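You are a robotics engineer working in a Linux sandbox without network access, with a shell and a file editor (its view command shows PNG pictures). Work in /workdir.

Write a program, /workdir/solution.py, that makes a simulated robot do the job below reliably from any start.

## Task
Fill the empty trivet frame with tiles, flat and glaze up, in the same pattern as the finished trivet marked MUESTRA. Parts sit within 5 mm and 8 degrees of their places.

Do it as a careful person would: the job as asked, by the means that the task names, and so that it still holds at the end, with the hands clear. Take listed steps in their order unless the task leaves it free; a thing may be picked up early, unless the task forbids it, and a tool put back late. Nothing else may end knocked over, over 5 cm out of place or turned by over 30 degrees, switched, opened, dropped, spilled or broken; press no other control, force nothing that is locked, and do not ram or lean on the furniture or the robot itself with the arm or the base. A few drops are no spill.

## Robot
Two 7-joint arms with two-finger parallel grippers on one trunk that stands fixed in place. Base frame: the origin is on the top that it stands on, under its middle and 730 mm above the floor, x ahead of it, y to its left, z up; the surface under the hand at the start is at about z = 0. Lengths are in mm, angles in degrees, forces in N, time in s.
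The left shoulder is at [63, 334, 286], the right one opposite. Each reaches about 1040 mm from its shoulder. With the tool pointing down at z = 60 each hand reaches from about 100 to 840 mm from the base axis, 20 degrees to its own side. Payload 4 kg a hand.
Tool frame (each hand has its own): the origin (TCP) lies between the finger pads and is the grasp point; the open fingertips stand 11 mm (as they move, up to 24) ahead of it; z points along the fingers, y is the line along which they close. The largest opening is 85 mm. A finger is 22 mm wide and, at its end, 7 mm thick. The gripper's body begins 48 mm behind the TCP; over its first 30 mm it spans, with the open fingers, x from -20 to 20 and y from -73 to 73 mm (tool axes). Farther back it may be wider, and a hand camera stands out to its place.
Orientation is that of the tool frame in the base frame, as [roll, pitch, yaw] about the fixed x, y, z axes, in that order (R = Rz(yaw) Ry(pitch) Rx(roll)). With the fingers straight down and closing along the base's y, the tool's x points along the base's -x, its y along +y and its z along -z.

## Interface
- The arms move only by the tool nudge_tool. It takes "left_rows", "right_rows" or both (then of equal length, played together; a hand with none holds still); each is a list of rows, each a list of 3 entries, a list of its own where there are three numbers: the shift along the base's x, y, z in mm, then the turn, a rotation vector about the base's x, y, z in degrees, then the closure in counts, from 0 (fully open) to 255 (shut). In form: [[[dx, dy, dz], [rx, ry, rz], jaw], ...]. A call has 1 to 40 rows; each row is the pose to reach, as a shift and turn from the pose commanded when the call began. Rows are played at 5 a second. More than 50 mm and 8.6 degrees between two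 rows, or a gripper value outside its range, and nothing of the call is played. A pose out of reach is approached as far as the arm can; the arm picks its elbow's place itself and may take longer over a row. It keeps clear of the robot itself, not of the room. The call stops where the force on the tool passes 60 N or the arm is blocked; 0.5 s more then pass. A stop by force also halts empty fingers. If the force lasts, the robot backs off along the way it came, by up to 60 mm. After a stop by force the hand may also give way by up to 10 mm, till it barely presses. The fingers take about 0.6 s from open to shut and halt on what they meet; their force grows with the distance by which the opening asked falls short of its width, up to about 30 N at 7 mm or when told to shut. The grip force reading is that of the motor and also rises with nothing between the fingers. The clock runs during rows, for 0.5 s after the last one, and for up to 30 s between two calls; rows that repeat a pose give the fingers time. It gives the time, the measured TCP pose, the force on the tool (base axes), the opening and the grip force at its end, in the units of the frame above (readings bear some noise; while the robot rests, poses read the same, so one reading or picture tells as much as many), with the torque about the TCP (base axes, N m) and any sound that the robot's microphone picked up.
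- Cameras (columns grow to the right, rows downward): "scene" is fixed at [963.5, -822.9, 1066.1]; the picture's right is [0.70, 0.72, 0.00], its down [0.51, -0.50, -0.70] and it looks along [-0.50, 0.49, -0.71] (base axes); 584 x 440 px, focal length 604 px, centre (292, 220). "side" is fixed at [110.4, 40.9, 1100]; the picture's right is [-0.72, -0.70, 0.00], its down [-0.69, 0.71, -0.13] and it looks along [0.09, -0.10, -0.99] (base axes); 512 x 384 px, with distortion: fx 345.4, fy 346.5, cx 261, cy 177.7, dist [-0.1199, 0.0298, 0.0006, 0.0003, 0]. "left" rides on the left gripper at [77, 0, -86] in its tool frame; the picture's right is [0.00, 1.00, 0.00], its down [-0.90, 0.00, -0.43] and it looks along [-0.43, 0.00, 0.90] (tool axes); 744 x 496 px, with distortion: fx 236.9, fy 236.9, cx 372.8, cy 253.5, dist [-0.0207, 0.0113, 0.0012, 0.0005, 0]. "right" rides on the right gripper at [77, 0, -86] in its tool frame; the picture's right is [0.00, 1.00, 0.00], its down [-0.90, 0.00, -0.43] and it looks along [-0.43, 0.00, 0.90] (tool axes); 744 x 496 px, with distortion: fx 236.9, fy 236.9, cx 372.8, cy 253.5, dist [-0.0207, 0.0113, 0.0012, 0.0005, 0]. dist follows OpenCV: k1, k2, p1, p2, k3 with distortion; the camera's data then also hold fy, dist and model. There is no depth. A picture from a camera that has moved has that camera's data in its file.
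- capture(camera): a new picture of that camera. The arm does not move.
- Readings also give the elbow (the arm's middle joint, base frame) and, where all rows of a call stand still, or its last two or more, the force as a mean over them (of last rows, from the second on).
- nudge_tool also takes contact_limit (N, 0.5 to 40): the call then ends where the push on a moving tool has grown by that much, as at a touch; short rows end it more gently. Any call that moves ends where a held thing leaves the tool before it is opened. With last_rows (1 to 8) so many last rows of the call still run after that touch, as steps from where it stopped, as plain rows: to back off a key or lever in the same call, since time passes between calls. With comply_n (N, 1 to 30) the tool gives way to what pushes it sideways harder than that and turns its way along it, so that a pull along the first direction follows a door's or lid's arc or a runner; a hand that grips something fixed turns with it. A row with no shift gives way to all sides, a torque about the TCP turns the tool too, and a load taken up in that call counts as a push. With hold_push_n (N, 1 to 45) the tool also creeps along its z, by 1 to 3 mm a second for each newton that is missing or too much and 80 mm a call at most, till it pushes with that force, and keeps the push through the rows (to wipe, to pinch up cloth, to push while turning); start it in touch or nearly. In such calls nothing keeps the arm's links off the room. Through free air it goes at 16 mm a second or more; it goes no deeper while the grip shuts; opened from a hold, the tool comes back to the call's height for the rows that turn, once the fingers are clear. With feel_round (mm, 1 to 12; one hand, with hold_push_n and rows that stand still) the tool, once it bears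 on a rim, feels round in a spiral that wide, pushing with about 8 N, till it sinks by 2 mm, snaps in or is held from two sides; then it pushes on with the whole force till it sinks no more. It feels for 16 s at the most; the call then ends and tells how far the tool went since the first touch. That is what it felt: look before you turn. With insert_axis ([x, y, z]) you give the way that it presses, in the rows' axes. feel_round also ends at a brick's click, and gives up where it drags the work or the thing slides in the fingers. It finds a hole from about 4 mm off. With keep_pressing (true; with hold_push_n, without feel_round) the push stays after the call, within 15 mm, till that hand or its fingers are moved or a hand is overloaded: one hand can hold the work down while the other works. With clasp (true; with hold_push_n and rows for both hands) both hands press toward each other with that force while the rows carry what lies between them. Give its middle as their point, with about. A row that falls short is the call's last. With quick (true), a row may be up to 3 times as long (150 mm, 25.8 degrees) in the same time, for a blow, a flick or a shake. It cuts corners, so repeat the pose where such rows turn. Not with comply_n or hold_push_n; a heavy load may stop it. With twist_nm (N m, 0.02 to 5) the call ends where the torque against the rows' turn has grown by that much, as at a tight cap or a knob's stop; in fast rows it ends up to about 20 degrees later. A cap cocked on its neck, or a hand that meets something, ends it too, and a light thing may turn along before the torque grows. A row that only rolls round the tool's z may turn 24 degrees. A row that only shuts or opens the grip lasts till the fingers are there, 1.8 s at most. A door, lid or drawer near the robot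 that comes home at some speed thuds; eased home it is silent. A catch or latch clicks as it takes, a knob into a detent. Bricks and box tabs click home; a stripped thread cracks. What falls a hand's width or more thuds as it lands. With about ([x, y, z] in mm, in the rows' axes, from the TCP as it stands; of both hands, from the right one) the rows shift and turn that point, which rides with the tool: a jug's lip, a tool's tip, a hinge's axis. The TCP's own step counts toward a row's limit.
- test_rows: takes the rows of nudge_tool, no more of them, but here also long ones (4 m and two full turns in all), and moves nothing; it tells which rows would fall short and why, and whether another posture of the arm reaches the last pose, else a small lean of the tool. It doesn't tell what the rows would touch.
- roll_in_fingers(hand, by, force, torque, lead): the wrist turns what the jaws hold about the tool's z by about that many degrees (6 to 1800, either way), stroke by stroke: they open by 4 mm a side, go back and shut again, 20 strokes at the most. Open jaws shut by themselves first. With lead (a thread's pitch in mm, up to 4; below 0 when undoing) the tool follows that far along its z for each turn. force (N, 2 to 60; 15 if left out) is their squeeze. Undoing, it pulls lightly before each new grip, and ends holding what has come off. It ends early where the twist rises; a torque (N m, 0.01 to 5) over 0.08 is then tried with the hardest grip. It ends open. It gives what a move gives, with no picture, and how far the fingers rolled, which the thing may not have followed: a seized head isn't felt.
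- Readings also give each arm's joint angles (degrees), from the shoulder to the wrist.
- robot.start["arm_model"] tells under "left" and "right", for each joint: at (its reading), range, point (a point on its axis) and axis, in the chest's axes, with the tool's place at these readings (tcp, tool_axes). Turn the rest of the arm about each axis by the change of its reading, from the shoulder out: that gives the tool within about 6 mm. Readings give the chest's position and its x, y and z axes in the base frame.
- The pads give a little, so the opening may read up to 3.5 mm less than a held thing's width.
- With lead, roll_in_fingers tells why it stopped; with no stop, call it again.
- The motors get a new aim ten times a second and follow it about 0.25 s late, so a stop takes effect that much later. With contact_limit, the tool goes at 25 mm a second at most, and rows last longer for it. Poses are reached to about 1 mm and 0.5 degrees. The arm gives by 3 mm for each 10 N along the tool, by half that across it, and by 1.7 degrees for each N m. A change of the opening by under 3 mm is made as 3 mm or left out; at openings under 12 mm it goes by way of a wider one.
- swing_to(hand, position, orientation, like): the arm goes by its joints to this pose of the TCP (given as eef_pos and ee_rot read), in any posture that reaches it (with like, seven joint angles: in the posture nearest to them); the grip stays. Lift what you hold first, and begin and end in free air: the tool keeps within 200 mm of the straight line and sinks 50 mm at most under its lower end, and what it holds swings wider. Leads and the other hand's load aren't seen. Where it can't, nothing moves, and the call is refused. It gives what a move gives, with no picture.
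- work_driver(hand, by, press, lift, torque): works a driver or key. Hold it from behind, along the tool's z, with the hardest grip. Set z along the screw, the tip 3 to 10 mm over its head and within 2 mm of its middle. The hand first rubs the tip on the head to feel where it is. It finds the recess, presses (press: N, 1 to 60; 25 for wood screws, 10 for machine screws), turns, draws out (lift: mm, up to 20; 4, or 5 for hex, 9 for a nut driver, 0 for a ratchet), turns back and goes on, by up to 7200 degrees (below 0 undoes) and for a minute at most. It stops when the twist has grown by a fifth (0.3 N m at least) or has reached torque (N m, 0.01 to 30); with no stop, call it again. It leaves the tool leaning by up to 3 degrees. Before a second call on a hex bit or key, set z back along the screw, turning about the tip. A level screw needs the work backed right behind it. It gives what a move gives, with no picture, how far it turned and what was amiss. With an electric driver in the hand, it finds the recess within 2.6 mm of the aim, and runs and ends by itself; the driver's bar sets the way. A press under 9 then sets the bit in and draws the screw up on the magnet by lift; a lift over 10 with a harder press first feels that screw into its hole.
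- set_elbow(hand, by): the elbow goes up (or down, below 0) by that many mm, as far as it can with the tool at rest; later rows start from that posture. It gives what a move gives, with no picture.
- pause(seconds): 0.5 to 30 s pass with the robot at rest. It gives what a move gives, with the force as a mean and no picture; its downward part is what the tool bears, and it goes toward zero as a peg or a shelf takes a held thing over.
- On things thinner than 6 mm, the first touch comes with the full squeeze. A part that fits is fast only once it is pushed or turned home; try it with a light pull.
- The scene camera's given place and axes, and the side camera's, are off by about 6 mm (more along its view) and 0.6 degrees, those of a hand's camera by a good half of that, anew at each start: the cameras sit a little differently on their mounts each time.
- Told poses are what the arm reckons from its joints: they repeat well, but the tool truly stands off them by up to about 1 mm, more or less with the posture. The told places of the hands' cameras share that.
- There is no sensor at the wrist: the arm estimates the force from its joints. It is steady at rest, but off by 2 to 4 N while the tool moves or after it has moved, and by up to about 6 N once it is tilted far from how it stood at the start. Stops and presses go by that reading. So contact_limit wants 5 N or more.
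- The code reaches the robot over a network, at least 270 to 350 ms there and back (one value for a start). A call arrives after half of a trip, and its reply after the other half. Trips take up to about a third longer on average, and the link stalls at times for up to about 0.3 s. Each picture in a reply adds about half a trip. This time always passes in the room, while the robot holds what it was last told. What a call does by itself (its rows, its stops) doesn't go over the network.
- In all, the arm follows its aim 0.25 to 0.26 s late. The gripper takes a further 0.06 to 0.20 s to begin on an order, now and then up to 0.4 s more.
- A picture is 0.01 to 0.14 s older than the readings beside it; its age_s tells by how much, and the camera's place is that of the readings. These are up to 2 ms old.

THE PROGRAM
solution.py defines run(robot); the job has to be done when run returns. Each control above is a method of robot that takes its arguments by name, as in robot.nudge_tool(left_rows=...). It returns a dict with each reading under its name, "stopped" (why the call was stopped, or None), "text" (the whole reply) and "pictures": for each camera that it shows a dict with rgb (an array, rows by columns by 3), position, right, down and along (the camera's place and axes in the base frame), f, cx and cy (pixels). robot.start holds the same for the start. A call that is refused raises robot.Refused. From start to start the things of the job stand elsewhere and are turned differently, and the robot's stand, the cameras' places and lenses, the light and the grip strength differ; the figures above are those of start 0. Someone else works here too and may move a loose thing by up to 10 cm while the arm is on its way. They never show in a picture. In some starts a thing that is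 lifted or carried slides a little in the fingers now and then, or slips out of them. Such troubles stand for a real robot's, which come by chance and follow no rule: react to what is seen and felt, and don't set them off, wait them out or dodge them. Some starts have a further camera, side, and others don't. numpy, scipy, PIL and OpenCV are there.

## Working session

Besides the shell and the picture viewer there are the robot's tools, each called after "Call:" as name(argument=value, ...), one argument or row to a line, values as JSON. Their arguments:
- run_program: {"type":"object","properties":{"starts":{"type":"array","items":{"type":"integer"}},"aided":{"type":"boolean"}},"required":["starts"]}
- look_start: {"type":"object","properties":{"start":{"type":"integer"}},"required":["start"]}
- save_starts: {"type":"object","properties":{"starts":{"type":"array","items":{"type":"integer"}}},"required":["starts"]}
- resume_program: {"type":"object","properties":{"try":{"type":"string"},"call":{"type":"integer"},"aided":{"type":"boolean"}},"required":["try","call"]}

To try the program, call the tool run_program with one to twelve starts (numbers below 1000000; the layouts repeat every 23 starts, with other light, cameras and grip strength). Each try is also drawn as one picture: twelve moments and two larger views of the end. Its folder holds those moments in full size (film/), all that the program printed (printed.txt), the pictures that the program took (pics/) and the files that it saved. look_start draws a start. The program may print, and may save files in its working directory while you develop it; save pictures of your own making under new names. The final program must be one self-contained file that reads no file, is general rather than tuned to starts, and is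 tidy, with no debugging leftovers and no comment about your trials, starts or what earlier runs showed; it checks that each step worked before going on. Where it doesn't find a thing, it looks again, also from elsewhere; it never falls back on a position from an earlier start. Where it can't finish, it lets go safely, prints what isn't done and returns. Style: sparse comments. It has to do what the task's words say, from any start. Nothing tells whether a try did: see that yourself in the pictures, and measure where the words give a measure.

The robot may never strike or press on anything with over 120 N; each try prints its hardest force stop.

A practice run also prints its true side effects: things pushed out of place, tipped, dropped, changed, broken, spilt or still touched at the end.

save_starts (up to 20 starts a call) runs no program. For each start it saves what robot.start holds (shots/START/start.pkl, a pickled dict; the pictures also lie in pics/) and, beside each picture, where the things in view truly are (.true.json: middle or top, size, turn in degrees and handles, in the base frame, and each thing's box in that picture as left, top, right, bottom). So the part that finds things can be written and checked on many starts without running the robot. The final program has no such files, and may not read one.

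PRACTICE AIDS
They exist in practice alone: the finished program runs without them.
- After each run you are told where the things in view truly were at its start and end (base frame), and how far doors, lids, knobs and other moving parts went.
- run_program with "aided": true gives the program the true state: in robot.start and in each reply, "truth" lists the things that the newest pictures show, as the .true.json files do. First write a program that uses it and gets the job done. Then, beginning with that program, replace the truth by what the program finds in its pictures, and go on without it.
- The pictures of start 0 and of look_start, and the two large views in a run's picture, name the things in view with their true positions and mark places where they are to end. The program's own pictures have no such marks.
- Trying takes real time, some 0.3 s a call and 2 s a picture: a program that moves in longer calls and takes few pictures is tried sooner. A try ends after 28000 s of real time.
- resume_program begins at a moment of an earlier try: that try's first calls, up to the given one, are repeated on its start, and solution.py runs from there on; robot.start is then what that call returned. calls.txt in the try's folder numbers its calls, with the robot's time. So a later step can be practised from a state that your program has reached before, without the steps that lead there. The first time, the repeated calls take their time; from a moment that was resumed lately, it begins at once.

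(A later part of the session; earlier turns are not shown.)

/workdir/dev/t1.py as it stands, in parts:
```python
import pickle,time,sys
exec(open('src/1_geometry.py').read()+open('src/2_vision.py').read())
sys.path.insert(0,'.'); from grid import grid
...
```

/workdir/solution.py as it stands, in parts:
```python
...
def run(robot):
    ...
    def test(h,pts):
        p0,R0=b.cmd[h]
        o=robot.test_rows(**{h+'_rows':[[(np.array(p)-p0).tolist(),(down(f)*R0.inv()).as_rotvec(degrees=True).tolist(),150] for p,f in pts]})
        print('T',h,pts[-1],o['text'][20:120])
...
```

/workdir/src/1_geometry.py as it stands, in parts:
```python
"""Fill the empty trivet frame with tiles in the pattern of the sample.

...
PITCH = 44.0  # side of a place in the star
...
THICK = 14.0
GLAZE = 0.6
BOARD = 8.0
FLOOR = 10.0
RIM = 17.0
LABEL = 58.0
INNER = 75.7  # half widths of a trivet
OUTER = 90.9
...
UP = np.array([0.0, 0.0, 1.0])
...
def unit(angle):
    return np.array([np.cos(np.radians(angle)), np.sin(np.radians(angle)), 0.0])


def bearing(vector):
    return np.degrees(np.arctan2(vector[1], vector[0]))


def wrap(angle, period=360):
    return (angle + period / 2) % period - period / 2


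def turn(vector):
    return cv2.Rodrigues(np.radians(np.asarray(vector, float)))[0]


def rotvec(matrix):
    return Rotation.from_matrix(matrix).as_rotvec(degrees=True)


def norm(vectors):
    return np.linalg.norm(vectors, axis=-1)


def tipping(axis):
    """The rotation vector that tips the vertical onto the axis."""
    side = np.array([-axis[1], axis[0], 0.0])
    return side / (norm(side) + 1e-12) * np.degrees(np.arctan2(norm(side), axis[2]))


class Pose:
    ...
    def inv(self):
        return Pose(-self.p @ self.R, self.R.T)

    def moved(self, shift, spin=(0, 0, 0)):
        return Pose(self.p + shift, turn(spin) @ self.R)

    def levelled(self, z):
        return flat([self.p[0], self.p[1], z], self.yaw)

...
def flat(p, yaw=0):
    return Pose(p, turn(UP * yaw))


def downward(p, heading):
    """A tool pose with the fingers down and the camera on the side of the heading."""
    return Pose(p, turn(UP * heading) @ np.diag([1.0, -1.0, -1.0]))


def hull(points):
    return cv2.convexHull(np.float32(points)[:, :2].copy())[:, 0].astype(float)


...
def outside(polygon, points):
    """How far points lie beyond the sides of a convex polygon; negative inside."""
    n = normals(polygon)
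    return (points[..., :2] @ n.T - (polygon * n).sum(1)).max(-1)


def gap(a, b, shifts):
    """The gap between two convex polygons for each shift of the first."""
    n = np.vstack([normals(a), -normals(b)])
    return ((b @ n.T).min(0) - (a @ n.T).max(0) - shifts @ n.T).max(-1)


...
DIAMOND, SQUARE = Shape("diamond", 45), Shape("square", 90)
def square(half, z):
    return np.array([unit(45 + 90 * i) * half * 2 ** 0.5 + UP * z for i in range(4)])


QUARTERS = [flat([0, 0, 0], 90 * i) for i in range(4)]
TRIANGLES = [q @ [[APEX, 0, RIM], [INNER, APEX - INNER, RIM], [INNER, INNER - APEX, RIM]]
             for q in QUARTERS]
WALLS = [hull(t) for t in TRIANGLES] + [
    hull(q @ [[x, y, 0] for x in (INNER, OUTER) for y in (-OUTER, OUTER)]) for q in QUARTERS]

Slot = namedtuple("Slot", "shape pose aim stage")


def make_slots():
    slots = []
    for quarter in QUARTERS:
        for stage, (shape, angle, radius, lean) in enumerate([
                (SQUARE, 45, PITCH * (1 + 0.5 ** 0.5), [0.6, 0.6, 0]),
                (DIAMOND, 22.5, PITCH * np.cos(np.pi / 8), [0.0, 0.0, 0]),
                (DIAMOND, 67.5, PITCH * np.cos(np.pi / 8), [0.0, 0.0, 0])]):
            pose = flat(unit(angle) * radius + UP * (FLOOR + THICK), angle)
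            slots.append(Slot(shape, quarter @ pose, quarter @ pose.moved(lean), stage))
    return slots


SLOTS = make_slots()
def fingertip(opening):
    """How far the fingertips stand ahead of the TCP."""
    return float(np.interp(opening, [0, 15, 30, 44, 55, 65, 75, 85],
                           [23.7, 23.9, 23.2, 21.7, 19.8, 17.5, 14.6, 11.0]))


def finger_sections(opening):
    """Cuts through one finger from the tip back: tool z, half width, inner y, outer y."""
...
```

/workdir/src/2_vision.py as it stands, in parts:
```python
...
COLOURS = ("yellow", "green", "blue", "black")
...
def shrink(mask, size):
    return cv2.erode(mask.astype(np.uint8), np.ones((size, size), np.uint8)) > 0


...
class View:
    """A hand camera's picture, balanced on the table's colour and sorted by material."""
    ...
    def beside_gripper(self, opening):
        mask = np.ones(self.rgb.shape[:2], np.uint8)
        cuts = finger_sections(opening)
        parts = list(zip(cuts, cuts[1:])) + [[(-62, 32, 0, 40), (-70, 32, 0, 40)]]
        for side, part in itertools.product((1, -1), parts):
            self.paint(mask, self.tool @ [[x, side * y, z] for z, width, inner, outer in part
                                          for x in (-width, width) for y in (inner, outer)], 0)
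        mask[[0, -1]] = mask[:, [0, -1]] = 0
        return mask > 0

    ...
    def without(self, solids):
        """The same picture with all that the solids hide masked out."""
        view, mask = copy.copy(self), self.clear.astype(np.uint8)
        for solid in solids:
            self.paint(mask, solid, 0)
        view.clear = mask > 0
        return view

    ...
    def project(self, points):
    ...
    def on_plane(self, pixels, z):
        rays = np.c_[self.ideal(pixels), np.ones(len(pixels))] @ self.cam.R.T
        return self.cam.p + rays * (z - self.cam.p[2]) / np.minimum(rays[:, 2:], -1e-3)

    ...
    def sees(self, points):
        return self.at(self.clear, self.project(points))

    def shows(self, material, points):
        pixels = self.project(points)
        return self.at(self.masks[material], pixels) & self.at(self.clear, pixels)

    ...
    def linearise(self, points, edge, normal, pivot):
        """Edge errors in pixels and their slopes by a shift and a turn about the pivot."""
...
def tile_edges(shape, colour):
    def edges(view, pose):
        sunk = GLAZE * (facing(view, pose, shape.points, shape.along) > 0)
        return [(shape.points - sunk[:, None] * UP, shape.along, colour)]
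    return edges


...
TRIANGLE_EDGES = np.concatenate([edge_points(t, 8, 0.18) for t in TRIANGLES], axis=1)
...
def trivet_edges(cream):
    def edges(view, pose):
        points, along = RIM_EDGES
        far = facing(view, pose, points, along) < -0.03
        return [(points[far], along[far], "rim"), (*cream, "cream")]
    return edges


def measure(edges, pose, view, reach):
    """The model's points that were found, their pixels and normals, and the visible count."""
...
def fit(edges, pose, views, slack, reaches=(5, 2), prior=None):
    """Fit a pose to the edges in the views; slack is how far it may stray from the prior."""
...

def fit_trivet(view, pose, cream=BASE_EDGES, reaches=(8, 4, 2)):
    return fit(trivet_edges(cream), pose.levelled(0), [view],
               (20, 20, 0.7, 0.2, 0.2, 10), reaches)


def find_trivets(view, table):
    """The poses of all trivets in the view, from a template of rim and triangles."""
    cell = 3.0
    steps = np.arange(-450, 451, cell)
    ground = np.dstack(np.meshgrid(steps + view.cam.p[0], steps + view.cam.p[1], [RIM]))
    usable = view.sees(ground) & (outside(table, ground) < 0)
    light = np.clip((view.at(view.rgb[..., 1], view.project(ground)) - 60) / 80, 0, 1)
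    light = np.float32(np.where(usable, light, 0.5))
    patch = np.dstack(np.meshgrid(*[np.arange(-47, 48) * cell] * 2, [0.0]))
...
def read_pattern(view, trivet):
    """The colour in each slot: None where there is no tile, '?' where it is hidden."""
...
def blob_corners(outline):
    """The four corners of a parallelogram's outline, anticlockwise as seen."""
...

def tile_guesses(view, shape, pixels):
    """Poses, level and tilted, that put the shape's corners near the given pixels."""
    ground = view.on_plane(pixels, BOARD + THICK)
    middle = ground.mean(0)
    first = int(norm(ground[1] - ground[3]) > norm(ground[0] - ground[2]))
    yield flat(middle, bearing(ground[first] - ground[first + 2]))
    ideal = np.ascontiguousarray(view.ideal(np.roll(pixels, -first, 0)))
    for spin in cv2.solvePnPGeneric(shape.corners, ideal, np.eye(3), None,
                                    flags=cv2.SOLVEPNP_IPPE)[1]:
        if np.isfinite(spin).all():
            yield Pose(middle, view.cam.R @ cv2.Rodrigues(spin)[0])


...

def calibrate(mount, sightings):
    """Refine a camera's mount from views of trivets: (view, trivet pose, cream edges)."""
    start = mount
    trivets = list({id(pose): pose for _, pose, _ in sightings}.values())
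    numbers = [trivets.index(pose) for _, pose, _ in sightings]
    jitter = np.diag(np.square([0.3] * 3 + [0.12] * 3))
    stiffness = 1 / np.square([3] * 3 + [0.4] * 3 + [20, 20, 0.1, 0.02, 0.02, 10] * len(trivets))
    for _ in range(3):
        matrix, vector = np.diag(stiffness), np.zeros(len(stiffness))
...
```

View /workdir/v/a.png

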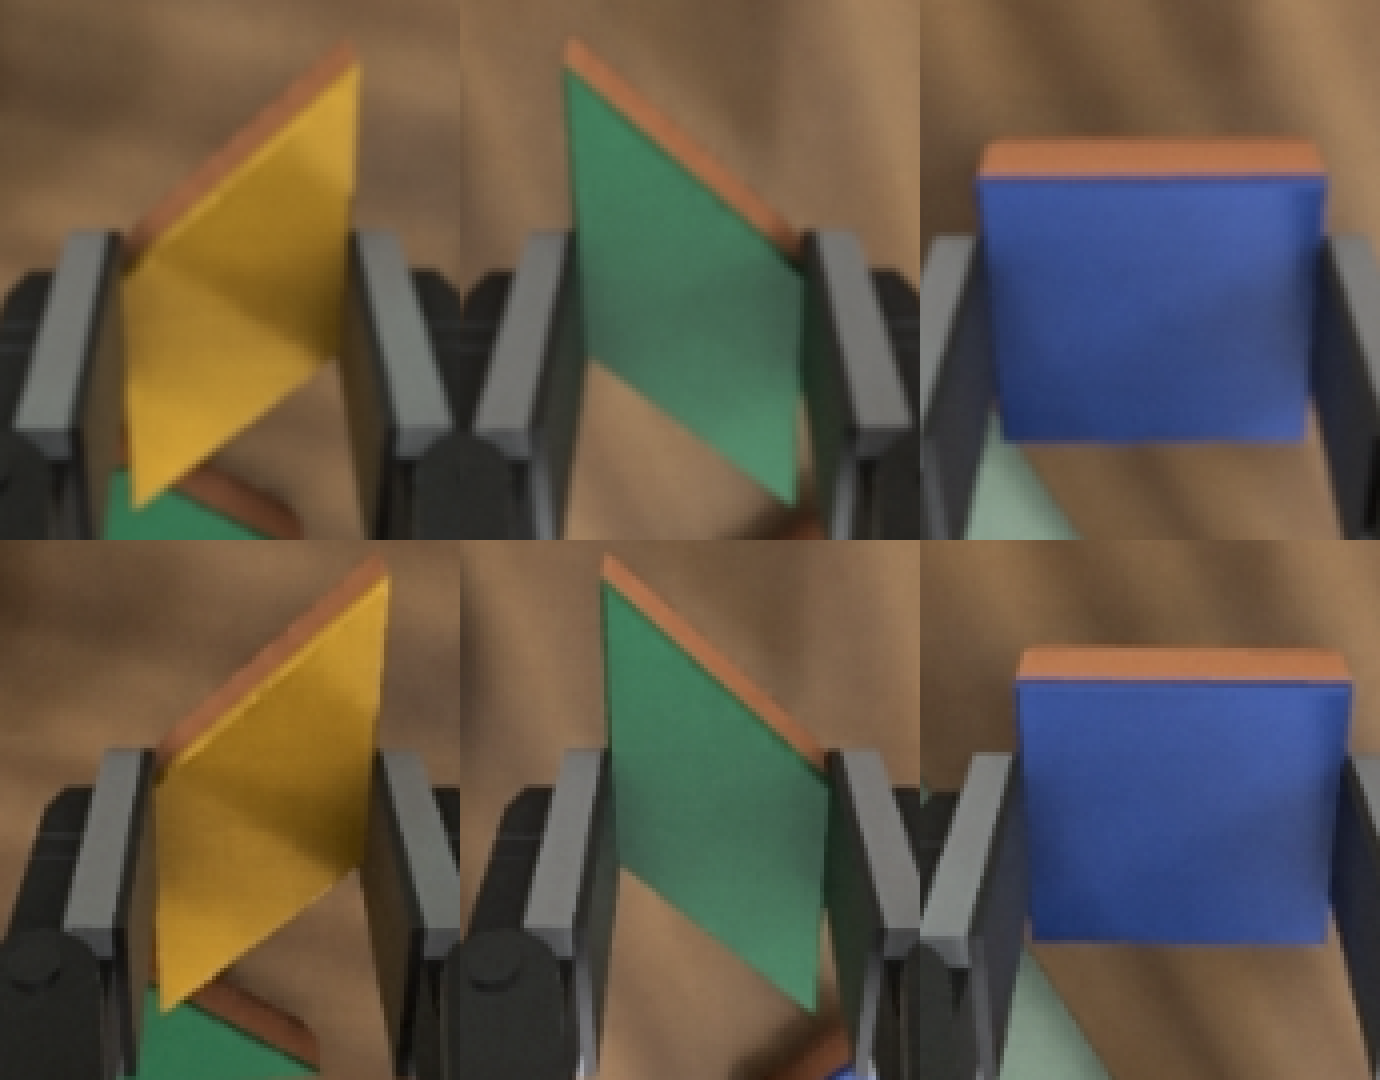

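```bash
cd /workdir && python3 - <<'EOF'
import pickle,numpy as np
s=pickle.load(open('shots/0/start.pkl','rb'))
print([k for k in s]); print(s['arm_model']['right']); print({k:v for k,v in s['arm_model'].items() if k not in('left','right')})
for i in range(0,40):
    s=pickle.load(open(f'shots/{i}/start.pkl','rb'))
    p=s['right_eef_pos']; az=np.degrees(np.arctan2(p[1]+330,p[0]-60))
    if az>-12: print(i,round(az),s['right_ee_rot'],s['right_joint angles'],s['chest position'],s['chest axes'][0])
print({k:(v if k!='rgb' else 0) for k,v in s['pictures']['left'].items()})
EOF
cat runs/005_start15/printed.txt | cut -c1-200 | head -24
```

```text
['stopped', 'text', 't', 'left_eef_pos', 'left_ee_rot', 'left_contact_force', 'left_moment', 'left_opening', 'left_grasp_force', 'left_joint angles', 'left_elbow', 'right_eef_pos', 'right_ee_rot', 'right_contact_force', 'right_moment', 'right_opening', 'right_grasp_force', 'right_joint angles', 'right_elbow', 'chest position', 'chest axes', 'pictures', 'arm_model']
{'at': [-17.69, 14.69, 23.19, 92.99, -5.99, 73.58, -138.1], 'range': [[-175.0, 175.0], [-126.0, 126.0], [-175.0, 175.0], [2.0, 145.0], [-175.0, 175.0], [-117.0, 117.0], [-175.0, 175.0]], 'point': [[60.0, -330.0, -128.3], [58.4, -335.1, 0.0], [107.3, -357.4, 203.5], [162.2, -368.8, 406.4], [315.1, -497.4, 346.7], [390.8, -565.2, 316.7], [390.9, -564.9, 149.3]], 'axis': [[0.0, 0.0, 1.0], [0.3039, 0.9527, 0.0], [-0.2416, 0.0771, -0.9673], [0.6423, 0.7599, -0.0999], [-0.7138, 0.6405, 0.2832], [0.6679, 0.7442, 0.0002], [0.0002, -0.0005, 1.0]], 'slides': [False, False, False, False, False, False, False], 'tcp': [390.8, -564.9, 7.2], 'tool_axes': [[-1.0, 0.0001, 0.0002], [0.0001, 1.0, 0.0005], [-0.0002, 0.0005, -1.0]]}
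{}
6 -5 [180.0, 0.1, 180.0] [112.3, -40.1, 76.0, 102.5, 38.7, 89.2, 139.1] [-0.1, -0.1, 285.7] [1.0, -0.0002, 0.0]
20 5 [180.0, 0.0, 179.9] [-43.3, 31.0, -81.0, 84.1, 30.6, 90.4, 144.0] [0.0, 0.0, 285.8] [1.0, -0.0002, 0.0]
29 -6 [180.0, 0.0, 180.0] [45.4, 33.2, 80.7, 100.9, -33.9, 75.9, -137.2] [0.2, -0.0, 286.0] [1.0, -0.0002, 0.0]
{'position': array([465.4, -11.6, 398.8]), 'right': array([3.e-03, 1.e+00, 2.e-04]), 'down': array([ 0.9031, -0.0028,  0.4294]), 'along': array([ 0.4295, -0.0011, -0.9031]), 'f': 236.9, 'cx': 372.8, 'cy': 253.5, 'fy': 236.9, 'dist': array([-0.0207,  0.0113,  0.0012,  0.0005,  0.    ]), 'model': 'radial', 'age_s': 0.096, 'rgb': 0}
[ 400. -520.  260.] e [-0.5  0.5 -0.2] [0.  0.2 0. ] F 0.8 op 85.1 0.0 [-8.4, 14.4, 26.4, 100.2, -6.8, 67.1, -63.2]  3.1
[ 230. -520.  260.] e [ 0.   0.4 -0.2] [-0.1 -0.2  0.1] F 1.1 op 85.1 0.1 [-19.4, -5.3, 26.9, 120.4, 2.6, 64.1, 25.1]  6.7
[ 300. -560.  260.] e [ 0.1  0.5 -0.3] [-0.   0.2  0.2] F 1.3 op 85.1 0.1 [-20.1, 6.5, 26.5, 109.5, -3.0, 64.8, 118.0]  10.6
[380. 150. 260.] e [-0.1  0.3  0. ] [-0.2  0.2 -0.2] F -1.7 op 85.1 0.1 [47.1, 11.1, 21.9, 103.8, -4.8, 66.0, 66.6]  14.8
[330. 130. 260.] e [-0.4  0.1  0. ] [0.  0.  0.1] F -0.6 op 85.1 0.0 [60.0, 6.9, 26.7, 108.9, -3.4, 64.9, -32.1]  18.8
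[ 240. -640.  300.] e [ 0.1  0.4 -0.7] [-0.   0.  -0.1] F 1.3 op 85.1 0.0 [-21.8, 9.0, 44.9, 100.6, -6.6, 73.1, 8.2]  23.7
[ 300. -180.  260.] e [-0.5 -0.2 -0.3] [ 0.1 -0.  -0. ] F 0.0 op 85.1 0.1 [75.7, 37.8, 22.3, 63.0, -13.6, 81.6, -55.7]  26.3
[ 240. -200.  100.] e [-0.3  0.  -0.6] [ 0.1 -0.1 -0. ] F -1.0 op 85.1 0.0 [78.8, 45.3, 13.8, 78.9, -11.6, 57.1, -32.6]  29.0
[ 240. -640.  300.] e [ 0.1  0.4 -0.7] [0. 0. 0.] F 1.4 op 85.1 0.0 [-21.8, 9.0, 44.9, 100.6, -6.6, 73.1, 8.2]  30.7
T left ([185, -297, 40], 0) h
T left ([165, -290, 40], 0) h
T left ([185, -297, 40], -90) h
T left ([165, -290, 40], -90)  short: row 2 (row 2: the arm would meet the robot's body; short by 16.0 mm and 0.0 degrees; no clea
T left ([185, -297, 40], 80) h
T left ([165, -290, 40], 80)  short: row 2 (row 2: the arm would meet the robot's body; short by 5.0 mm and 0.0 degrees; no clear
[  60. -690.  300.] e [-0.5  0.4  0.1] [0.1 0.1 0.2] F 0.7 op 85.1 0.1 [-40.5, 11.5, 60.3, 100.4, -10.3, 74.1, 13.4]  34.9
T left ([185, -297, 40], 0) h
T left ([165, -290, 40], 0) h
T left ([185, -297, 40], -90) h
T left ([165, -290, 40], -90)  short: row 2 (row 2: the arm would meet the robot's body; short by 16.0 mm and 0.0 degrees; no clea
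T left ([185, -297, 40], 80) h
T left ([165, -290, 40], 80)  short: row 2 (row 2: the arm would meet the robot's body; short by 5.0 mm and 0.0 degrees; no clear
[ 380. -520.  300.] e [ 0.   0.1 -0.7] [-0.1  0.   0. ] F 1.1 op 85.1 0.0 [-5.1, 10.1, 30.9, 98.0, -5.3, 73.3, 7.2]  40.1
T left ([185, -297, 40], 0) h
```

```bash
cd /workdir && python3 - <<'EOF'
import re
g=open('src/1_geometry.py').read()
g=g.replace("GLAZE = 0.6","GLAZE = 1.2")
g=g.replace("(1 + 0.5 ** 0.5), [0.6, 0.6, 0])","(1 + 0.5 ** 0.5), [1.0, 1.0, 0])")
g=g.replace("(DIAMOND, 22.5, PITCH * np.cos(np.pi / 8), [0.0, 0.0, 0])","(DIAMOND, 22.5, PITCH * np.cos(np.pi / 8), [1.5, 0.1, 0])")
g=g.replace("(DIAMOND, 67.5, PITCH * np.cos(np.pi / 8), [0.0, 0.0, 0])","(DIAMOND, 67.5, PITCH * np.cos(np.pi / 8), [0.5, -0.2, 0])")
g=g.replace("radius, lean)","radius, snug)").replace("pose.moved(lean)","pose.moved(snug)")
g+='''

def finger_points(opening, spread=None):
    """Points on the fingers in the tool frame, as they close from the spread to the opening."""
    cuts = np.array(finger_sections(opening))
    cuts[:, 3] += ((spread or opening) - opening) / 2
    cuts = np.vstack([cuts, (cuts[1:] + cuts[:-1]) / 2])
    return np.array([[x, side * y, z] for (z, width, inner, outer), count
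                     in zip(cuts, [9] + [3] * len(cuts)) for side in (1, -1)
                     for x in np.linspace(-width, width, count)
                     for y in np.linspace(outer, inner, count // 2)])


HAND_POINTS = np.array(
    [unit(angle) * 46 - UP * z for angle in range(0, 360, 30) for z in (75, 110, 160)]
    + [[x, y, z] for x in (70, 102) for y in (-24, 24) for z in (-70, -115)])


def grip_pose(grip):
    """The tool's pose in the tile's coordinates."""
    R = turn(UP * grip.angle) @ turn([grip.roll, 0, 0]) @ turn([0, grip.lean, 0])
    tips = Pose(unit(grip.angle) * grip.shift - UP * grip.depth, R)
    return tips @ downward(UP * fingertip(grip.width), 0)
'''
g=g.replace('Slot = namedtuple("Slot", "shape pose aim stage")','Slot = namedtuple("Slot", "shape pose aim stage")\nGrip = namedtuple("Grip", "angle width spread depth shift lean roll")')
open('src/1_geometry.py','w').write(g)

v=open('src/2_vision.py').read()
v=v.replace("[[(-62, 32, 0, 40), (-70, 32, 0, 40)]]","[[(-58, 32, 0, 40), (-70, 32, 0, 40)]]")
a=v.index("def fit_trivet"); b=v.index("def find_trivets")
v=v[:a]+'''def fit_trivet(view, pose, tiles):
    """Refine a trivet's pose; tiles are those in it, in its coordinates."""
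    local = view.within(pose).without([tile.solid for tile in tiles])
    own_edges = trivet_edges(TRIANGLE_EDGES[:, local.sees(TRIANGLE_EDGES[0])])

    def edges(view, pose):
        yield from own_edges(view, pose)
        for tile in tiles:
            for points, along, colour in tile_edges(tile.shape, tile.colour)(view, pose @ tile.pose):
                yield tile.pose @ points[::2], along[::2] @ tile.pose.R.T, colour

    return fit(edges, pose, [view], (20, 20, 0.3, 0.1, 0.1, 10), (8, 4, 2))


'''+v[b:]
a=v.index("def tile_guesses"); b=v.index("def calibrate")
v=v[:a]+'''def tile_guesses(view, pixels):
    """The shape with these corners, and its likely poses, level and tilted."""
    ground = view.on_plane(pixels, BOARD + THICK)
    middle, diagonals = ground.mean(0), norm(ground[:2] - ground[2:])
    shape = DIAMOND if diagonals.max() > 1.6 * diagonals.min() else SQUARE
    first = diagonals.argmax()
    poses = [flat(middle, bearing(ground[first] - ground[first + 2]))]
    ideal = np.ascontiguousarray(view.ideal(np.roll(pixels, -first, 0)))
    for spin in cv2.solvePnPGeneric(shape.corners, ideal, np.eye(3), None,
                                    flags=cv2.SOLVEPNP_IPPE)[1]:
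        if np.isfinite(spin).all():
            poses.append(Pose(middle, view.cam.R @ cv2.Rodrigues(spin)[0]))
    return shape, [pose for pose in poses if pose.R[2, 2] > 0.5]


def fit_tile(views, shape, colour, guess, tops):
    """Fit a tile freely, and lay it level at one of the tops where that fits as well."""
    edges = tile_edges(shape, colour)
    free = fit(edges, guess, views, (8, 8, 6, 15, 15, 10), (7, 4, 2))
    top = min(tops, key=lambda z: abs(z - free.pose.p[2]))
    off = abs(top - free.pose.p[2])
    if free.pose.tilt < 14 and off < 7:
        level = fit(edges, free.pose.levelled(top), views, (8, 8, 1e-3, 1e-3, 1e-3, 10), (5, 2))
        if level.cost < free.cost + 0.04 or (free.pose.tilt < 3.5 and off < 4.1):
            return level._replace(pose=level.pose.levelled(top))
    return free


'''+v[b:]
a=v.index("def calibrate")
v=v[:a]+'''def calibrate(mount, views, frame):
    """Refine a camera's mount from several views of the empty frame."""
    start, edges = mount, trivet_edges(TRIANGLE_EDGES)
    jitter = np.diag(np.square([0.3] * 3 + [0.12] * 3))
    stiffness = 1 / np.square([3] * 3 + [0.4] * 3 + [20, 20, 0.1, 0.02, 0.02, 10])
    for _ in range(3):
        matrix, vector = np.diag(stiffness), np.zeros(12)
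        vector[:6] = -stiffness[:6] * np.r_[mount.p - start.p, rotvec(mount.R @ start.R.T)]
        for view in views:
            view.cam = view.tool @ mount
            own = fit(edges, frame, [view], (9, 9, 5, 1, 1, 3), (12, 5, 2))
            if own.support < 0.6 or own.seen < 50:
                continue
            points, edge, normal, _ = measure(edges, own.pose, view, 2)
            keep = np.abs(view.linearise(own.pose @ points, edge, normal, frame.p)[0]) < 0.6
            line = (frame @ points[keep], edge[keep], normal[keep])
            error, by_camera = view.linearise(*line, view.cam.p)
            slope = np.c_[-by_camera @ np.kron(np.eye(2), view.tool.R),
                          view.linearise(*line, frame.p)[1]]
            noise = 0.4 ** 2 * np.eye(len(error)) + by_camera @ jitter @ by_camera.T
            weighted = np.linalg.solve(noise, slope).T
            matrix, vector = matrix + weighted @ slope, vector + weighted @ error
        steps = np.linalg.solve(matrix, vector).reshape(2, 2, 3)
        mount, frame = mount.moved(*steps[0]), frame.moved(*steps[1]).levelled(0)
    return mount
'''
open('src/2_vision.py','w').write(v)
EOF
cat > src/3_world.py <<'EOF'
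# ---------------------------------------------------------------- what lies on the table

class Tile:
    def __init__(self, colour, shape, pose, blur=np.inf):
        self.colour, self.shape, self.pose, self.blur = colour, shape, pose, blur

    def at(self, pose):
        return Tile(self.colour, self.shape, pose)

    @property
    def solid(self):
        return self.pose @ self.shape.solid

    @property
    def level(self):
        return self.pose.tilt < 0.01

    def miss(self, pose):
        """The distance and the angle by which the tile is off a level pose."""
        return (norm((self.pose.p - pose.p)[:2]),
                abs(wrap(self.pose.yaw - pose.yaw, self.shape.period)))

    def shown_by(self, view):
        face = self.pose @ self.shape.face
        return view.shows(self.colour, face).sum() > 0.7 * view.sees(face).sum()


def blur(view, point):
    """How coarsely the view shows a point: its distance, lengthened by the slant."""
    sight = view.cam.p - point
    return sight @ sight / max(sight[2], 1)


class Terrain:
    """A map of the bare table, the boards, and the air that was seen to be empty."""

    CELL = 5.0
    HEIGHTS = (36, 48, 60, 72, 90, 110)

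    def __init__(self):
        self.cells = np.dstack(np.meshgrid(
            np.arange(-150, 850, self.CELL), np.arange(-900, 900, self.CELL), [0.0]))
        self.wood = np.zeros(self.cells.shape[:2])
        self.empty = np.zeros((len(self.HEIGHTS), *self.wood.shape), bool)
        self.table, self.layers = hull(self.cells.reshape(-1, 3)), []

    def update(self, view, solids):
        bare = view.without(solids)
        near = norm(self.cells - view.cam.p) < 1.7 * view.cam.p[2]
        cells = self.cells[near]
        vote = 1.0 * bare.shows("wood", cells + UP * BOARD) - bare.shows("table", cells)
        self.wood[near] = np.clip(self.wood[near] + vote, -2, 2)
        low = view.masks["table"] | view.masks["wood"] | (view.clear & ~bare.clear)
        low = shrink(~shrink(~low, 7), 9) & view.clear
        for empty, z in zip(self.empty, self.HEIGHTS):
            empty[near] |= view.at(low, view.project(cells + UP * z))
        table = self.cells[shrink(self.wood < 0, 5)]
        if len(table) > 100:
            self.table = hull(table)
        self.layers = [(BOARD, self.distance(~shrink(~shrink(self.wood > 0, 3), 3)))] + [
            (z + 12, self.distance(~empty)) for z, empty in zip(self.HEIGHTS, self.empty)]

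    def distance(self, mask):
        away, within = (cv2.distanceTransform(np.uint8(m), cv2.DIST_L2, 5) for m in (~mask, mask))
        return (np.minimum(away, 99) - np.minimum(within, 99)) * self.CELL

    def at(self, layer, points):
        index = ((points - self.cells[0, 0]) / self.CELL).round().astype(int)
        return layer[index[..., 1].clip(0, len(layer) - 1), index[..., 0].clip(0, len(layer.T) - 1)]

    def room(self, points):
        return np.min([points[..., 2]] + [np.maximum(self.at(layer, points), points[..., 2] - top)
                                          for top, layer in self.layers], 0)


class World:
    def __init__(self, posts):
        self.posts = [(hull([post + unit(angle) * 58 for angle in range(0, 360, 30)]), 300.0)
                      for post in posts]
        self.terrain = Terrain()
        self.frame = self.sample = self.pattern = None
        self.frame_seen = False
        self.tiles = []

    def update(self, view):
        self.track_trivets(view)
        self.track_tiles(view)
        self.find_tiles(view)
        if view.cam.p[2] > 170:
            trivets = [pose @ np.vstack([square(OUTER, 0), square(OUTER, FLOOR + THICK)])
                       for pose in (self.frame, self.sample) if pose]
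            self.terrain.update(view, trivets + [tile.solid for tile in self.tiles])

    def sample_tiles(self):
        return [Tile(colour, slot.shape, slot.pose) for colour, slot in zip(self.pattern, SLOTS)]

    def track_trivets(self, view):
        self.frame_seen, lost = False, not (self.frame and self.sample)
        if self.frame:
            lost |= not self.track_frame(view)
        if self.sample and blur(view, self.sample.p) < 500:
            result = fit_trivet(view, self.sample, self.sample_tiles())
            if result.seen > 120 and result.support > 0.6:
                self.sample = result.pose.levelled(0)
            lost |= result.seen > 120 and result.support <= 0.6
        for pose in find_trivets(view, self.terrain.table) if lost else []:
            self.identify(view, pose)

    def track_frame(self, view):
        """Refine the frame's pose. False if the view shows that it has gone."""
        if blur(view, self.frame.p) > 500:
            return True
        seated = [tile.at(self.frame.inv() @ tile.pose) for tile in self.seated().values()]
        result = fit_trivet(view.without([tile.solid for tile in self.loose()]), self.frame, seated)
        self.frame_seen = result.seen > 35 and result.support > 0.6
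        if self.frame_seen:
            self.move_frame(result.pose.levelled(0))
        return self.frame_seen or result.seen <= 35

    def move_frame(self, pose):
        for tile in self.tiles:
            if self.frame and self.inside(self.frame, tile.pose.p):
                tile.pose = pose @ self.frame.inv() @ tile.pose
        self.frame = pose

    def identify(self, view, pose):
        def like(known):
            yaw = known.yaw if known else 0
            return flat(pose.p, yaw + wrap(pose.yaw - yaw, 90))

        pattern = read_pattern(view, like(self.sample))
        nearer = self.frame and self.sample and (
            norm(pose.p - self.frame.p) < norm(pose.p - self.sample.p))
        if pattern.count(None) > 5 or (nearer and len(self.seated()) > 3):
            self.move_frame(like(self.frame))
            self.track_frame(view)
        elif None not in pattern and (self.pattern or "?" not in pattern):
            self.sample, self.pattern = like(self.sample), self.pattern or pattern
            self.tiles = [tile for tile in self.tiles if not self.part_of_sample(tile.pose.p)]

    @staticmethod
    def inside(trivet, point, half=OUTER):
        return bool(trivet) and np.abs(trivet.inv() @ point)[:2].max() < half

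    def part_of_sample(self, point):
        return self.inside(self.sample, point, INNER) and point[2] < FLOOR + THICK + 8

    def tops(self, point):
        """The heights that a level tile's glaze can have at a place."""
        if self.inside(self.frame, point, INNER):
            return [FLOOR + THICK]
        return [THICK, BOARD + THICK]

    def refit(self, tile, views):
        result = fit_tile(views, tile.shape, tile.colour, tile.pose, self.tops(tile.pose.p))
        good = result.support > 0.7 and tile.at(result.pose).shown_by(views[-1])
        return result if good else None

    def track_tiles(self, view):
        for tile in list(self.tiles):
            coarse = blur(view, tile.pose.p)
            outline = tile.pose @ (tile.shape.points * 1.15)
            if coarse > max(260, min(tile.blur, 700)) or view.sees(outline).mean() < 0.8:
                continue
            result = self.refit(tile, [view])
            if result:
                tile.pose, tile.blur = result.pose, coarse
            else:
                self.tiles.remove(tile)

    def find_tiles(self, view):
        known = self.tiles + [tile.at(self.sample @ tile.pose)
                              for tile in (self.sample_tiles() if self.sample else [])]
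        for colour in COLOURS:
            rest = view.without([tile.pose @ (tile.shape.corners * 1.08)
                                 for tile in known if tile.colour == colour])
            mask = ~shrink(~shrink(view.masks[colour] & rest.clear, 3), 3)
            for outline in cv2.findContours(np.uint8(mask), cv2.RETR_EXTERNAL,
                                            cv2.CHAIN_APPROX_NONE)[0]:
                if len(outline) > 25:
                    self.add_tile(view, colour, outline[:, 0].astype(float))

    def add_tile(self, view, colour, outline):
        ground = view.on_plane(outline, BOARD + THICK)
        middle = ground.mean(0)
        if (not 450 < cv2.contourArea(np.float32(ground[:, :2])) < 3200
                or blur(view, middle) > 700 or outside(self.terrain.table, middle) > 30):
            return
        shape, guesses = tile_guesses(view, blob_corners(outline))
        fits = [self.refit(Tile(colour, shape, guess), [view]) for guess in guesses]
        fits = [result for result in fits if result and result.seen >= 32
                and 5 < result.pose.p[2] < 50 and result.pose.R[2, 2] > 0.5]
        if fits:
            pose = min(fits, key=lambda result: result.cost + 0.002 * result.pose.tilt).pose
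            if not self.part_of_sample(pose.p):
                self.tiles = [tile for tile in self.tiles if norm(tile.pose.p - pose.p) > 12]
                self.tiles.append(Tile(colour, shape, pose, blur(view, middle)))

    def seated(self):
        """The tiles that lie flat in a slot of their colour, by slot."""
        if not (self.frame and self.pattern):
            return {}
        return {index: tile for index, slot in enumerate(SLOTS) for tile in self.tiles
                if tile.colour == self.pattern[index] and tile.shape is slot.shape and tile.level
                and np.less(tile.miss(self.frame @ slot.pose), (4.6, 7)).all()}

    def loose(self):
        seated = self.seated().values()
        return [tile for tile in self.tiles if tile not in seated]

    def obstacles(self, skip=None):
        """Everything in the way, as outlines with the height of their tops."""
        things = [(hull(tile.solid), tile.solid[:, 2].max())
                  for tile in self.tiles if tile is not skip]
        if self.frame:
            things += [(hull(self.frame @ wall), RIM) for wall in WALLS]
        if self.sample:
            things += [(hull(self.sample @ square(OUTER, 0)), RIM),
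                       (hull(self.sample @ square(INNER, 0)), FLOOR + THICK)]
        return things + self.posts

    def room(self, points, skip=None):
        """How far each point is from the nearest thing."""
        room = self.terrain.room(points)
        for outline, top in self.obstacles(skip):
            low = points[..., 2] - top < room
            room[low] = np.minimum(room[low], np.maximum(outside(outline, points[low]),
                                                         points[low][:, 2] - top))
        return room

    def height_under(self, points):
        """The height of the tallest thing under or close beside each point."""
        things = self.obstacles() + [(hull(self.sample @ square(OUTER, 0)), LABEL)]
        return np.max([top * (outside(outline, points) < 8) for outline, top in things]
                      + [top * (self.terrain.at(layer, points) < 0)
                         for top, layer in self.terrain.layers], 0)

    def free_spots(self):
        """Places on the table or a board, and by how much each lacks room for a tile."""
        spots = self.terrain.cells[::3, ::3].reshape(-1, 3)
        spots = spots[outside(self.terrain.table, spots) < -70]
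        off_board = self.terrain.at(self.terrain.layers[0][1], spots)
        spots[:, 2] = BOARD * (off_board < 0)
        lacks = [62 - outside(outline, spots) for outline, _ in self.obstacles()] + [
            95 - self.terrain.at(self.terrain.layers[1][1], spots),
            2 * np.where(off_board < 0, 30 + off_board, 58 - off_board)]
        return spots, np.max(lacks, 0).clip(0)

    def entry(self, index, aim, wanted):
        """The pose near a slot's aim with the wanted gap all round, and the gap it has."""
        local = self.frame.inv()
        around = [hull(wall) for wall in WALLS] + [hull(local @ tile.solid) for tile in self.tiles]
        around = [outline for outline in around if outside(outline, aim.p) < 50]
        steps = np.arange(-4, 4.01, 0.2)
        shifts = np.dstack(np.meshgrid(steps, steps, [0.0])).reshape(-1, 3)
        options = []
        for yaw in np.arange(-3, 3.1, 0.5):
            outline = hull(aim.moved(0, UP * yaw) @ SLOTS[index].shape.corners)
            gaps = np.array([gap(outline, other, shifts[:, :2]) for other in around])
            cost = (np.square((wanted - gaps).clip(0)).sum(0)
                    + 0.02 * norm(shifts) ** 2 + 0.1 * yaw ** 2)
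            best = cost.argmin()
            options.append((cost[best], aim.moved(shifts[best], UP * yaw), gaps[:, best].min()))
        return min(options, key=lambda option: option[0])[1:]
EOF
python3 - <<'EOF'
g=open('/workdir/src/1_geometry.py').read()
g=g.replace('''WALLS = [hull(t) for t in TRIANGLES] + [
    hull(q @ [[x, y, 0] for x in (INNER, OUTER) for y in (-OUTER, OUTER)]) for q in QUARTERS]''','''WALLS = TRIANGLES + [q @ [[x, y, RIM] for x in (INNER, OUTER) for y in (-OUTER, OUTER)]
                     for q in QUARTERS]''')
open('/workdir/src/1_geometry.py','w').write(g)
EOF
cat > src/4_arm.py <<'EOF'
# ---------------------------------------------------------------- the arms

WRIST = 309.4  # from the wrist joint to the TCP
REACH = (252.0, 716.0)  # from the shoulder to the wrist joint
HOVER = 100.0
OPENINGS = (0, 18.3, 25.2, 29.9, 34.6, 38.3, 44, 46.9, 52.5, 62, 85.3)
COUNTS = (255, 200, 180, 165, 152, 140, 124, 115, 100, 70, 0)


class Setback(Exception):
    """A step did not go as planned."""


class Arm:
    def __init__(self, robot, name):
        self.robot, self.name = robot, name
        self.side = 1 if name == "left" else -1
        model = robot.start["arm_model"][name]
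        self.shoulder = np.add(robot.start["chest position"],
                               [*model["point"][0][:2], model["point"][1][2]])
        self.base_sense = np.sign(model["axis"][0][2])
        self.z_error = 0.0
        self.read(robot.start)
        self.aim, self.jaw, self.parked = self.pose, self.opening, False
        picture = robot.start["pictures"][name]
        axes = Rotation.from_matrix(np.transpose([picture[k] for k in ("right", "down", "along")]))
        self.mount = self.pose.inv() @ Pose(picture["position"], axes.as_matrix())
        self.calibrated = False
        self.held = None  # a Tile in the tool's coordinates

    def read(self, reply):
        rotation = Rotation.from_euler("xyz", reply[self.name + "_ee_rot"], degrees=True)
        self.pose = Pose(reply[self.name + "_eef_pos"] - UP * self.z_error, rotation.as_matrix())
        self.opening = reply[self.name + "_opening"]
        self.push = reply[self.name + "_contact_force"][2]

    def view(self):
        picture = self.robot.capture(camera=self.name)["pictures"][self.name]
        return View(picture, self.pose, self.opening, self.mount)

    def coordinates(self, pose):
        """The wrist's radius and azimuth, and the tool's height, twist and lean."""
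        wrist, lean = pose @ (-UP * WRIST) - self.shoulder, tipping(-pose.R[:, 2])
        heading = bearing((turn(-lean) @ pose.R)[:, 0])
        return np.r_[norm(wrist[:2]), bearing(wrist), pose.p[2], wrap(heading - bearing(wrist)),
                     lean @ turn(UP * heading)]

    def pose_at(self, radius, azimuth, z, twist=0, *lean):
        R = turn(UP * (azimuth + twist)) @ turn(lean or (0, 0, 0)) @ downward(UP, 0).R
        return Pose([*(self.shoulder + unit(azimuth) * radius + R[:, 2] * WRIST)[:2], z], R)

    def twist(self, pose):
        return self.coordinates(pose)[3]

    def spare_reach(self, wrist):
        distance = norm(wrist - self.shoulder)
        return np.minimum(distance - REACH[0], REACH[1] - distance)

    def reaches(self, pose):
        return abs(self.twist(pose)) < 140 and all(
            self.spare_reach(pose @ (-UP * WRIST) + UP * lift) > 0 for lift in (0, 30))

    def reaches_upright(self, points):
        """Whether it can take tiles whose glaze is at the points with upright fingers."""
        return self.spare_reach(points + UP * (WRIST + 18)) > 6

    def viewpoint(self, target, twist, z=HOVER):
        """A pose from which the camera sees the target, leaning where the reach asks for it."""
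        azimuth = bearing(target - self.shoulder)
        upright = downward(np.r_[target[:2], z] - unit(azimuth + twist) * 20, azimuth + twist)
        for lean in sorted(range(-40, 41, 4), key=abs):
            pose = upright.moved(0, unit(azimuth + 90) * lean)
            if self.reaches(pose):
                return pose
        raise Setback("a place is out of reach")

    def arc(self, start, goal, bow=0):
        """A way on which the wrist circles the shoulder and the last joint stays in range."""
        first, last = self.coordinates(start), self.coordinates(goal)
        count = int(max(norm(goal.p - start.p) / 30, abs(last[3] - first[3]) / 20)) + 2
        poses = []
        for share in np.linspace(0, 1, count):
            values = first + (last - first) * share
            values[0] = max(values[0] + bow * np.sin(np.pi * share), min(values[0], REACH[0]))
            poses.append(self.pose_at(*values))
        return poses

    def rows(self, poses):
        jaw = int(round(np.interp(self.jaw, OPENINGS, COUNTS)))
        return {self.name + "_rows": [[(pose.p - self.aim.p).tolist(),
                                       rotvec(pose.R @ self.aim.R.T).tolist(), jaw] for pose in poses]}

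    def can_follow(self, poses):
        poses = poses[::-(len(poses) // 40 + 1)][::-1]
        return "short" not in self.robot.test_rows(**self.rows(poses))["text"]

    def play(self, poses, **options):
        """Play one call's rows. Tells why they stopped, if they did."""
        reply = self.robot.nudge_tool(**self.rows(poses), **options)
        self.read(reply)
        self.aim = poses[-1]
        astray = norm(self.pose.p - self.aim.p) > 6 or norm(rotvec(self.pose.R @ self.aim.R.T)) > 4
        if reply["stopped"] or astray:
            self.aim = self.pose
        if self.held and self.opening < 10:
            self.held = None
            raise Setback("the tile slipped out of the fingers")
        return reply["stopped"] or ("the arm fell short" if astray else None)

    def follow(self, poses, speed, touch=None):
        """Move through the poses, at speed mm a second. True if a touch ended the move."""
        poses = [self.aim] + poses
        shifts = [b.p - a.p for a, b in zip(poses, poses[1:])]
        spins = [rotvec(b.R @ a.R.T) for a, b in zip(poses, poses[1:])]
        times = np.r_[0, np.cumsum(np.maximum(norm(shifts) * 5 / speed, norm(spins) / 8) + 1e-6)]
        rows = []
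        for time in np.linspace(0, times[-1], int(times[-1]) + 2)[1:]:
            place = np.interp(time, times, np.arange(len(times)))
            i = min(int(place), len(shifts) - 1)
            rows.append(poses[i].moved(shifts[i] * (place - i), spins[i] * (place - i)))
        size = 20 if norm(spins).sum() > 160 else 40
        for first in range(0, len(rows), size):
            stopped = self.play(rows[first:first + size], **({"contact_limit": touch} if touch else {}))
            if stopped and touch:
                return True
            if stopped:
                raise Setback(stopped)
        return False

    def settle(self, goal, tolerance=0.5):
        """Take out what the joints' friction leaves of the last move."""
        for _ in range(2):
            error = goal.p - self.pose.p
            if tolerance < norm(error) < 3:
                self.play([self.aim.moved(error)] * 2)

    def grip(self, opening):
        self.jaw = opening
        self.play([self.aim] * 2)

    def rise(self, z):
        if self.pose.p[2] < z - 2:
            self.follow([self.aim.moved(UP * (z - self.aim.p[2]))], 90)

    def travel(self, goal, opening=OPENINGS[-1]):
        """Go to a pose in free air with an empty hand."""
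        self.rise(min(HOVER, goal.p[2]))
        self.jaw, self.parked = opening, False
        level = min(max(self.aim.p[2], goal.p[2]), 180)
        ends = [pose.moved(UP * max(0, level - pose.p[2])) for pose in (self.aim, goal)]
        self.follow(self.arc(*ends) + [goal], 210)

    def park(self):
        """Swing out of the other arm's way, into a posture with the elbow up."""
        if self.parked:
            return
        self.rise(220)
        azimuth = 55 * self.side
        goal = self.pose_at(300, azimuth, 270)
        try:
            self.read(self.robot.swing_to(
                hand=self.name, position=goal.p.tolist(), orientation=[180, 0, azimuth],
                like=[float(azimuth * self.base_sense), 0, 0, 115, 0, 65, 0]))
            self.aim = goal if norm(self.pose.p - goal.p) < 6 else self.pose
        except self.robot.Refused:
            self.travel(goal)
        self.parked = True
EOF
cat > src/5_job.py <<'EOF'
# ---------------------------------------------------------------- the job

DEPTH = 4.8  # how far the fingertips reach down a tile's flanks
ROUNDS = 70

Plan = namedtuple("Plan", "cost arm tile grip index aim")


def cheapest(plans):
    return sorted(plans, key=lambda plan: plan.cost)


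def crowding(room):
    return 0.4 * max(0, 4 - room) ** 2


class Job:
    def __init__(self, robot):
        self.robot = robot
        self.arms = [Arm(robot, "right"), Arm(robot, "left")]
        self.arm = self.arms[0]
        self.world = World([arm.shoulder for arm in self.arms] + [np.zeros(3)])
        self.failures = []
        self.surveys = 0

    def use(self, arm):
        for other in self.arms:
            if other is not arm:
                other.park()
        self.arm = arm

    # Looking

    def look(self, pose=None):
        if pose:
            self.arm.travel(pose)
        view = self.arm.view()
        self.world.update(view)
        return view

    def survey(self):
        """Look over the whole table, each time from other places."""
        heading, ahead = [(0, 0), (50, 50), (-50, -25)][self.surveys % 3]
        self.surveys += 1
        views = []
        for arm in self.arms:
            self.use(arm)
            for x, y in ((235, 575), (450, 450), (480, 130), (290, 130)):
                arm.travel(downward([x + ahead, y * arm.side, 260], heading * arm.side))
                views.append(arm.view())
                self.world.terrain.update(views[-1], [])
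        for view in views:
            self.world.track_trivets(view)
        self.world.tiles = list(self.world.seated().values())
        for view in views:
            self.world.update(view)

    def missing(self):
        """What has yet to be found."""
        world = self.world
        if not (world.frame and world.sample):
            return ["the sample" if world.frame else "the empty frame"]
        needed = Counter((colour, slot.shape.name) for colour, slot in zip(world.pattern, SLOTS))
        found = Counter((tile.colour, tile.shape.name) for tile in world.tiles)
        return [f"a {colour} {shape}" for colour, shape in (needed - found).elements()]

    def look_around(self, point):
        """Seek what has gone from a place, from above and from two sides."""
        for twist in (0, -70, 70):
            self.look(self.arm.viewpoint(point, twist, 210))
            if not self.missing():
                return

    def look_at_frame(self):
        for z in (130, 260):
            twist = np.clip(self.arm.twist(self.arm.aim), -90, 90)
            self.look(self.arm.viewpoint(self.world.frame.p, twist, z))
            if self.world.frame_seen:
                return
        self.survey()

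    def calibrate(self):
        """Touch the frame's floor for the hand's height, then fit its camera's mount."""
        arm, world = self.arm, self.world
        self.look_at_frame()
        for point in world.frame @ np.vstack([UP * FLOOR, square(50, FLOOR)]):
            touching = downward(point + UP * fingertip(0), bearing(point - arm.shoulder))
            if arm.reaches(touching) and world.room(touching @ finger_points(0)).min() > 1:
                arm.travel(touching.moved(UP * 40), opening=0)
                arm.follow([touching.moved(UP * 3)], 25, touch=12)
                free = arm.push
                arm.follow([touching.moved(-UP * 2.5)], 5, touch=14)
                if arm.push > free + 3 and abs(arm.pose.p[2] - touching.p[2]) < 2.5:
                    arm.z_error = arm.pose.p[2] - touching.p[2]
                    arm.aim = arm.aim.moved(-UP * arm.z_error)
                break
        views = []
        for twist, z in ((-120, 70), (-40, 70), (40, 70), (120, 70), (0, 200)):
            pose = arm.viewpoint(world.frame.p, twist, z)
            if world.room(pose @ HAND_POINTS).min() > 5 and arm.can_follow(arm.arc(arm.aim, pose)):
                arm.travel(pose)
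                views.append(arm.view())
        arm.mount, arm.calibrated = calibrate(arm.mount, views, world.frame), True

    # Planning

    def due(self):
        """The empty slots whose turn it is."""
        seated = self.world.seated()
        empty = [index for index in range(len(SLOTS)) if index not in seated]
        return [index for index in empty if SLOTS[index].stage == min(SLOTS[i].stage for i in empty)]

    def suits(self, tile, index):
        return tile.colour == self.world.pattern[index] and tile.shape is SLOTS[index].shape

    def hand_room(self, poses, grips, skip):
        """The room around the hand for each grip of a tile at the matching pose."""
        points = [pose @ grip_pose(grip) @ np.vstack([finger_points(grip.width, grip.spread),
                                                      HAND_POINTS])
                  for pose, grip in zip(poses, grips)]
        return self.world.room(np.array(points), skip).min(1) if points else []

    def picks(self, arm, tile, grips):
        """The grips by which the arm can take the tile, with their costs."""
        grips = [grip for grip in grips if arm.reaches(tile.pose @ grip_pose(grip))]
        for grip, room in zip(grips, self.hand_room([tile.pose] * len(grips), grips, tile)):
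            pose = tile.pose @ grip_pose(grip)
            tried = sum(1 + 4 * (other is arm and norm(rotvec(pose.R @ failed.R.T)) < 15)
                        for other, failed in self.failures if norm(failed.p - pose.p) < 25)
            if room > 0.3:
                yield grip, (crowding(room) + tried + (arm.twist(pose) / 90) ** 2
                             + 3 * (arm is not self.arm) + 6 / (grip.spread - grip.width))

    def direct_plans(self, arms, tiles):
        """Ways to take a level tile with upright fingers and set it into its slot."""
        world, plans = self.world, []
        for arm, tile in itertools.product(arms, tiles):
            slots = [index for index in self.due() if self.suits(tile, index)]
            if not (slots and tile.level):
                continue
            shifts = (0, -5, 5) if SLOTS[slots[0]].stage == 1 else (0,)
            picks = list(self.picks(arm, tile, [
                Grip(angle, width, width + play, DEPTH, shift, 0, 0)
                for angle, width in tile.shape.grips[:4] for play in (12, 6) for shift in shifts]))
            options = [Plan(cost, arm, tile, grip, index, SLOTS[index].aim.moved(0, UP * yaw))
                       for grip, cost in picks for index in slots
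                       for yaw in range(0, 360, tile.shape.period)]
            options = [plan for plan in options
                       if arm.reaches_upright(world.frame @ plan.aim.p)
                       and arm.reaches(world.frame @ plan.aim @ grip_pose(plan.grip))]
            lift = UP * (DEPTH + 2) * (SLOTS[slots[0]].stage == 2)
            rooms = self.hand_room([world.frame @ plan.aim.moved(lift) for plan in options],
                                   [plan.grip._replace(spread=plan.grip.width + 5)
                                    for plan in options], tile)
            for plan, room in zip(options, rooms):
                first, last = (pose @ grip_pose(plan.grip)
                               for pose in (tile.pose, world.frame @ plan.aim))
                shared = all(other.reaches_upright(world.frame @ plan.aim.p) for other in self.arms)
                plans.append(plan._replace(
                    cost=plan.cost + crowding(room + 2) + norm(last.p - first.p) / 150 + 2 * shared
                    + (arm.twist(last) / 90) ** 2 + abs(arm.twist(last) - arm.twist(first)) / 120))
        return cheapest(plans)

    def rough_plans(self, arms, tiles):
        """Ways to take a tile anyhow, to lay it down flat where it can be taken well."""
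        plans = []
        for arm, tile in itertools.product(arms, tiles):
            grips = [Grip(angle, width, min(width + play, OPENINGS[-1]), depth, 0, lean, roll)
                     for angle, width in tile.shape.grips for play, depth in ((14, 6.5), (7, 4.5))
                     for lean in range(-36, 37, 12) for roll in (0, -14, 14)]
            for grip, cost in self.picks(arm, tile, grips):
                cost += (abs(grip.lean) / 12 + abs(grip.roll) / 3 + 5 * (grip.width > 60)
                         + (tile.pose @ grip_pose(grip)).tilt / 20)
                plans.append(Plan(cost, arm, tile, grip, None, None))
        return cheapest(plans)

    def strays(self):
        """Tiles that lie in or over the frame without being seated."""
        opening = hull(self.world.frame @ square(INNER, 0))
        return [tile for tile in self.world.loose()
                if gap(hull(tile.solid), opening, np.zeros(2)) < 0]

    def plans(self, arms, tiles):
        return self.direct_plans(arms, tiles) or self.rough_plans(arms, tiles)

    # Handling

    def inspect(self, plan):
        """Look at a planned tile from close by, from two sides if it is tilted."""
        arm, world, place = self.arm, self.world, plan.tile.pose.p
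        twist = np.clip(arm.twist(plan.tile.pose @ grip_pose(plan.grip)), -100, 100)
        views = [self.look(arm.viewpoint(place, twist))]
        near = [tile for tile in world.tiles if tile.colour == plan.tile.colour
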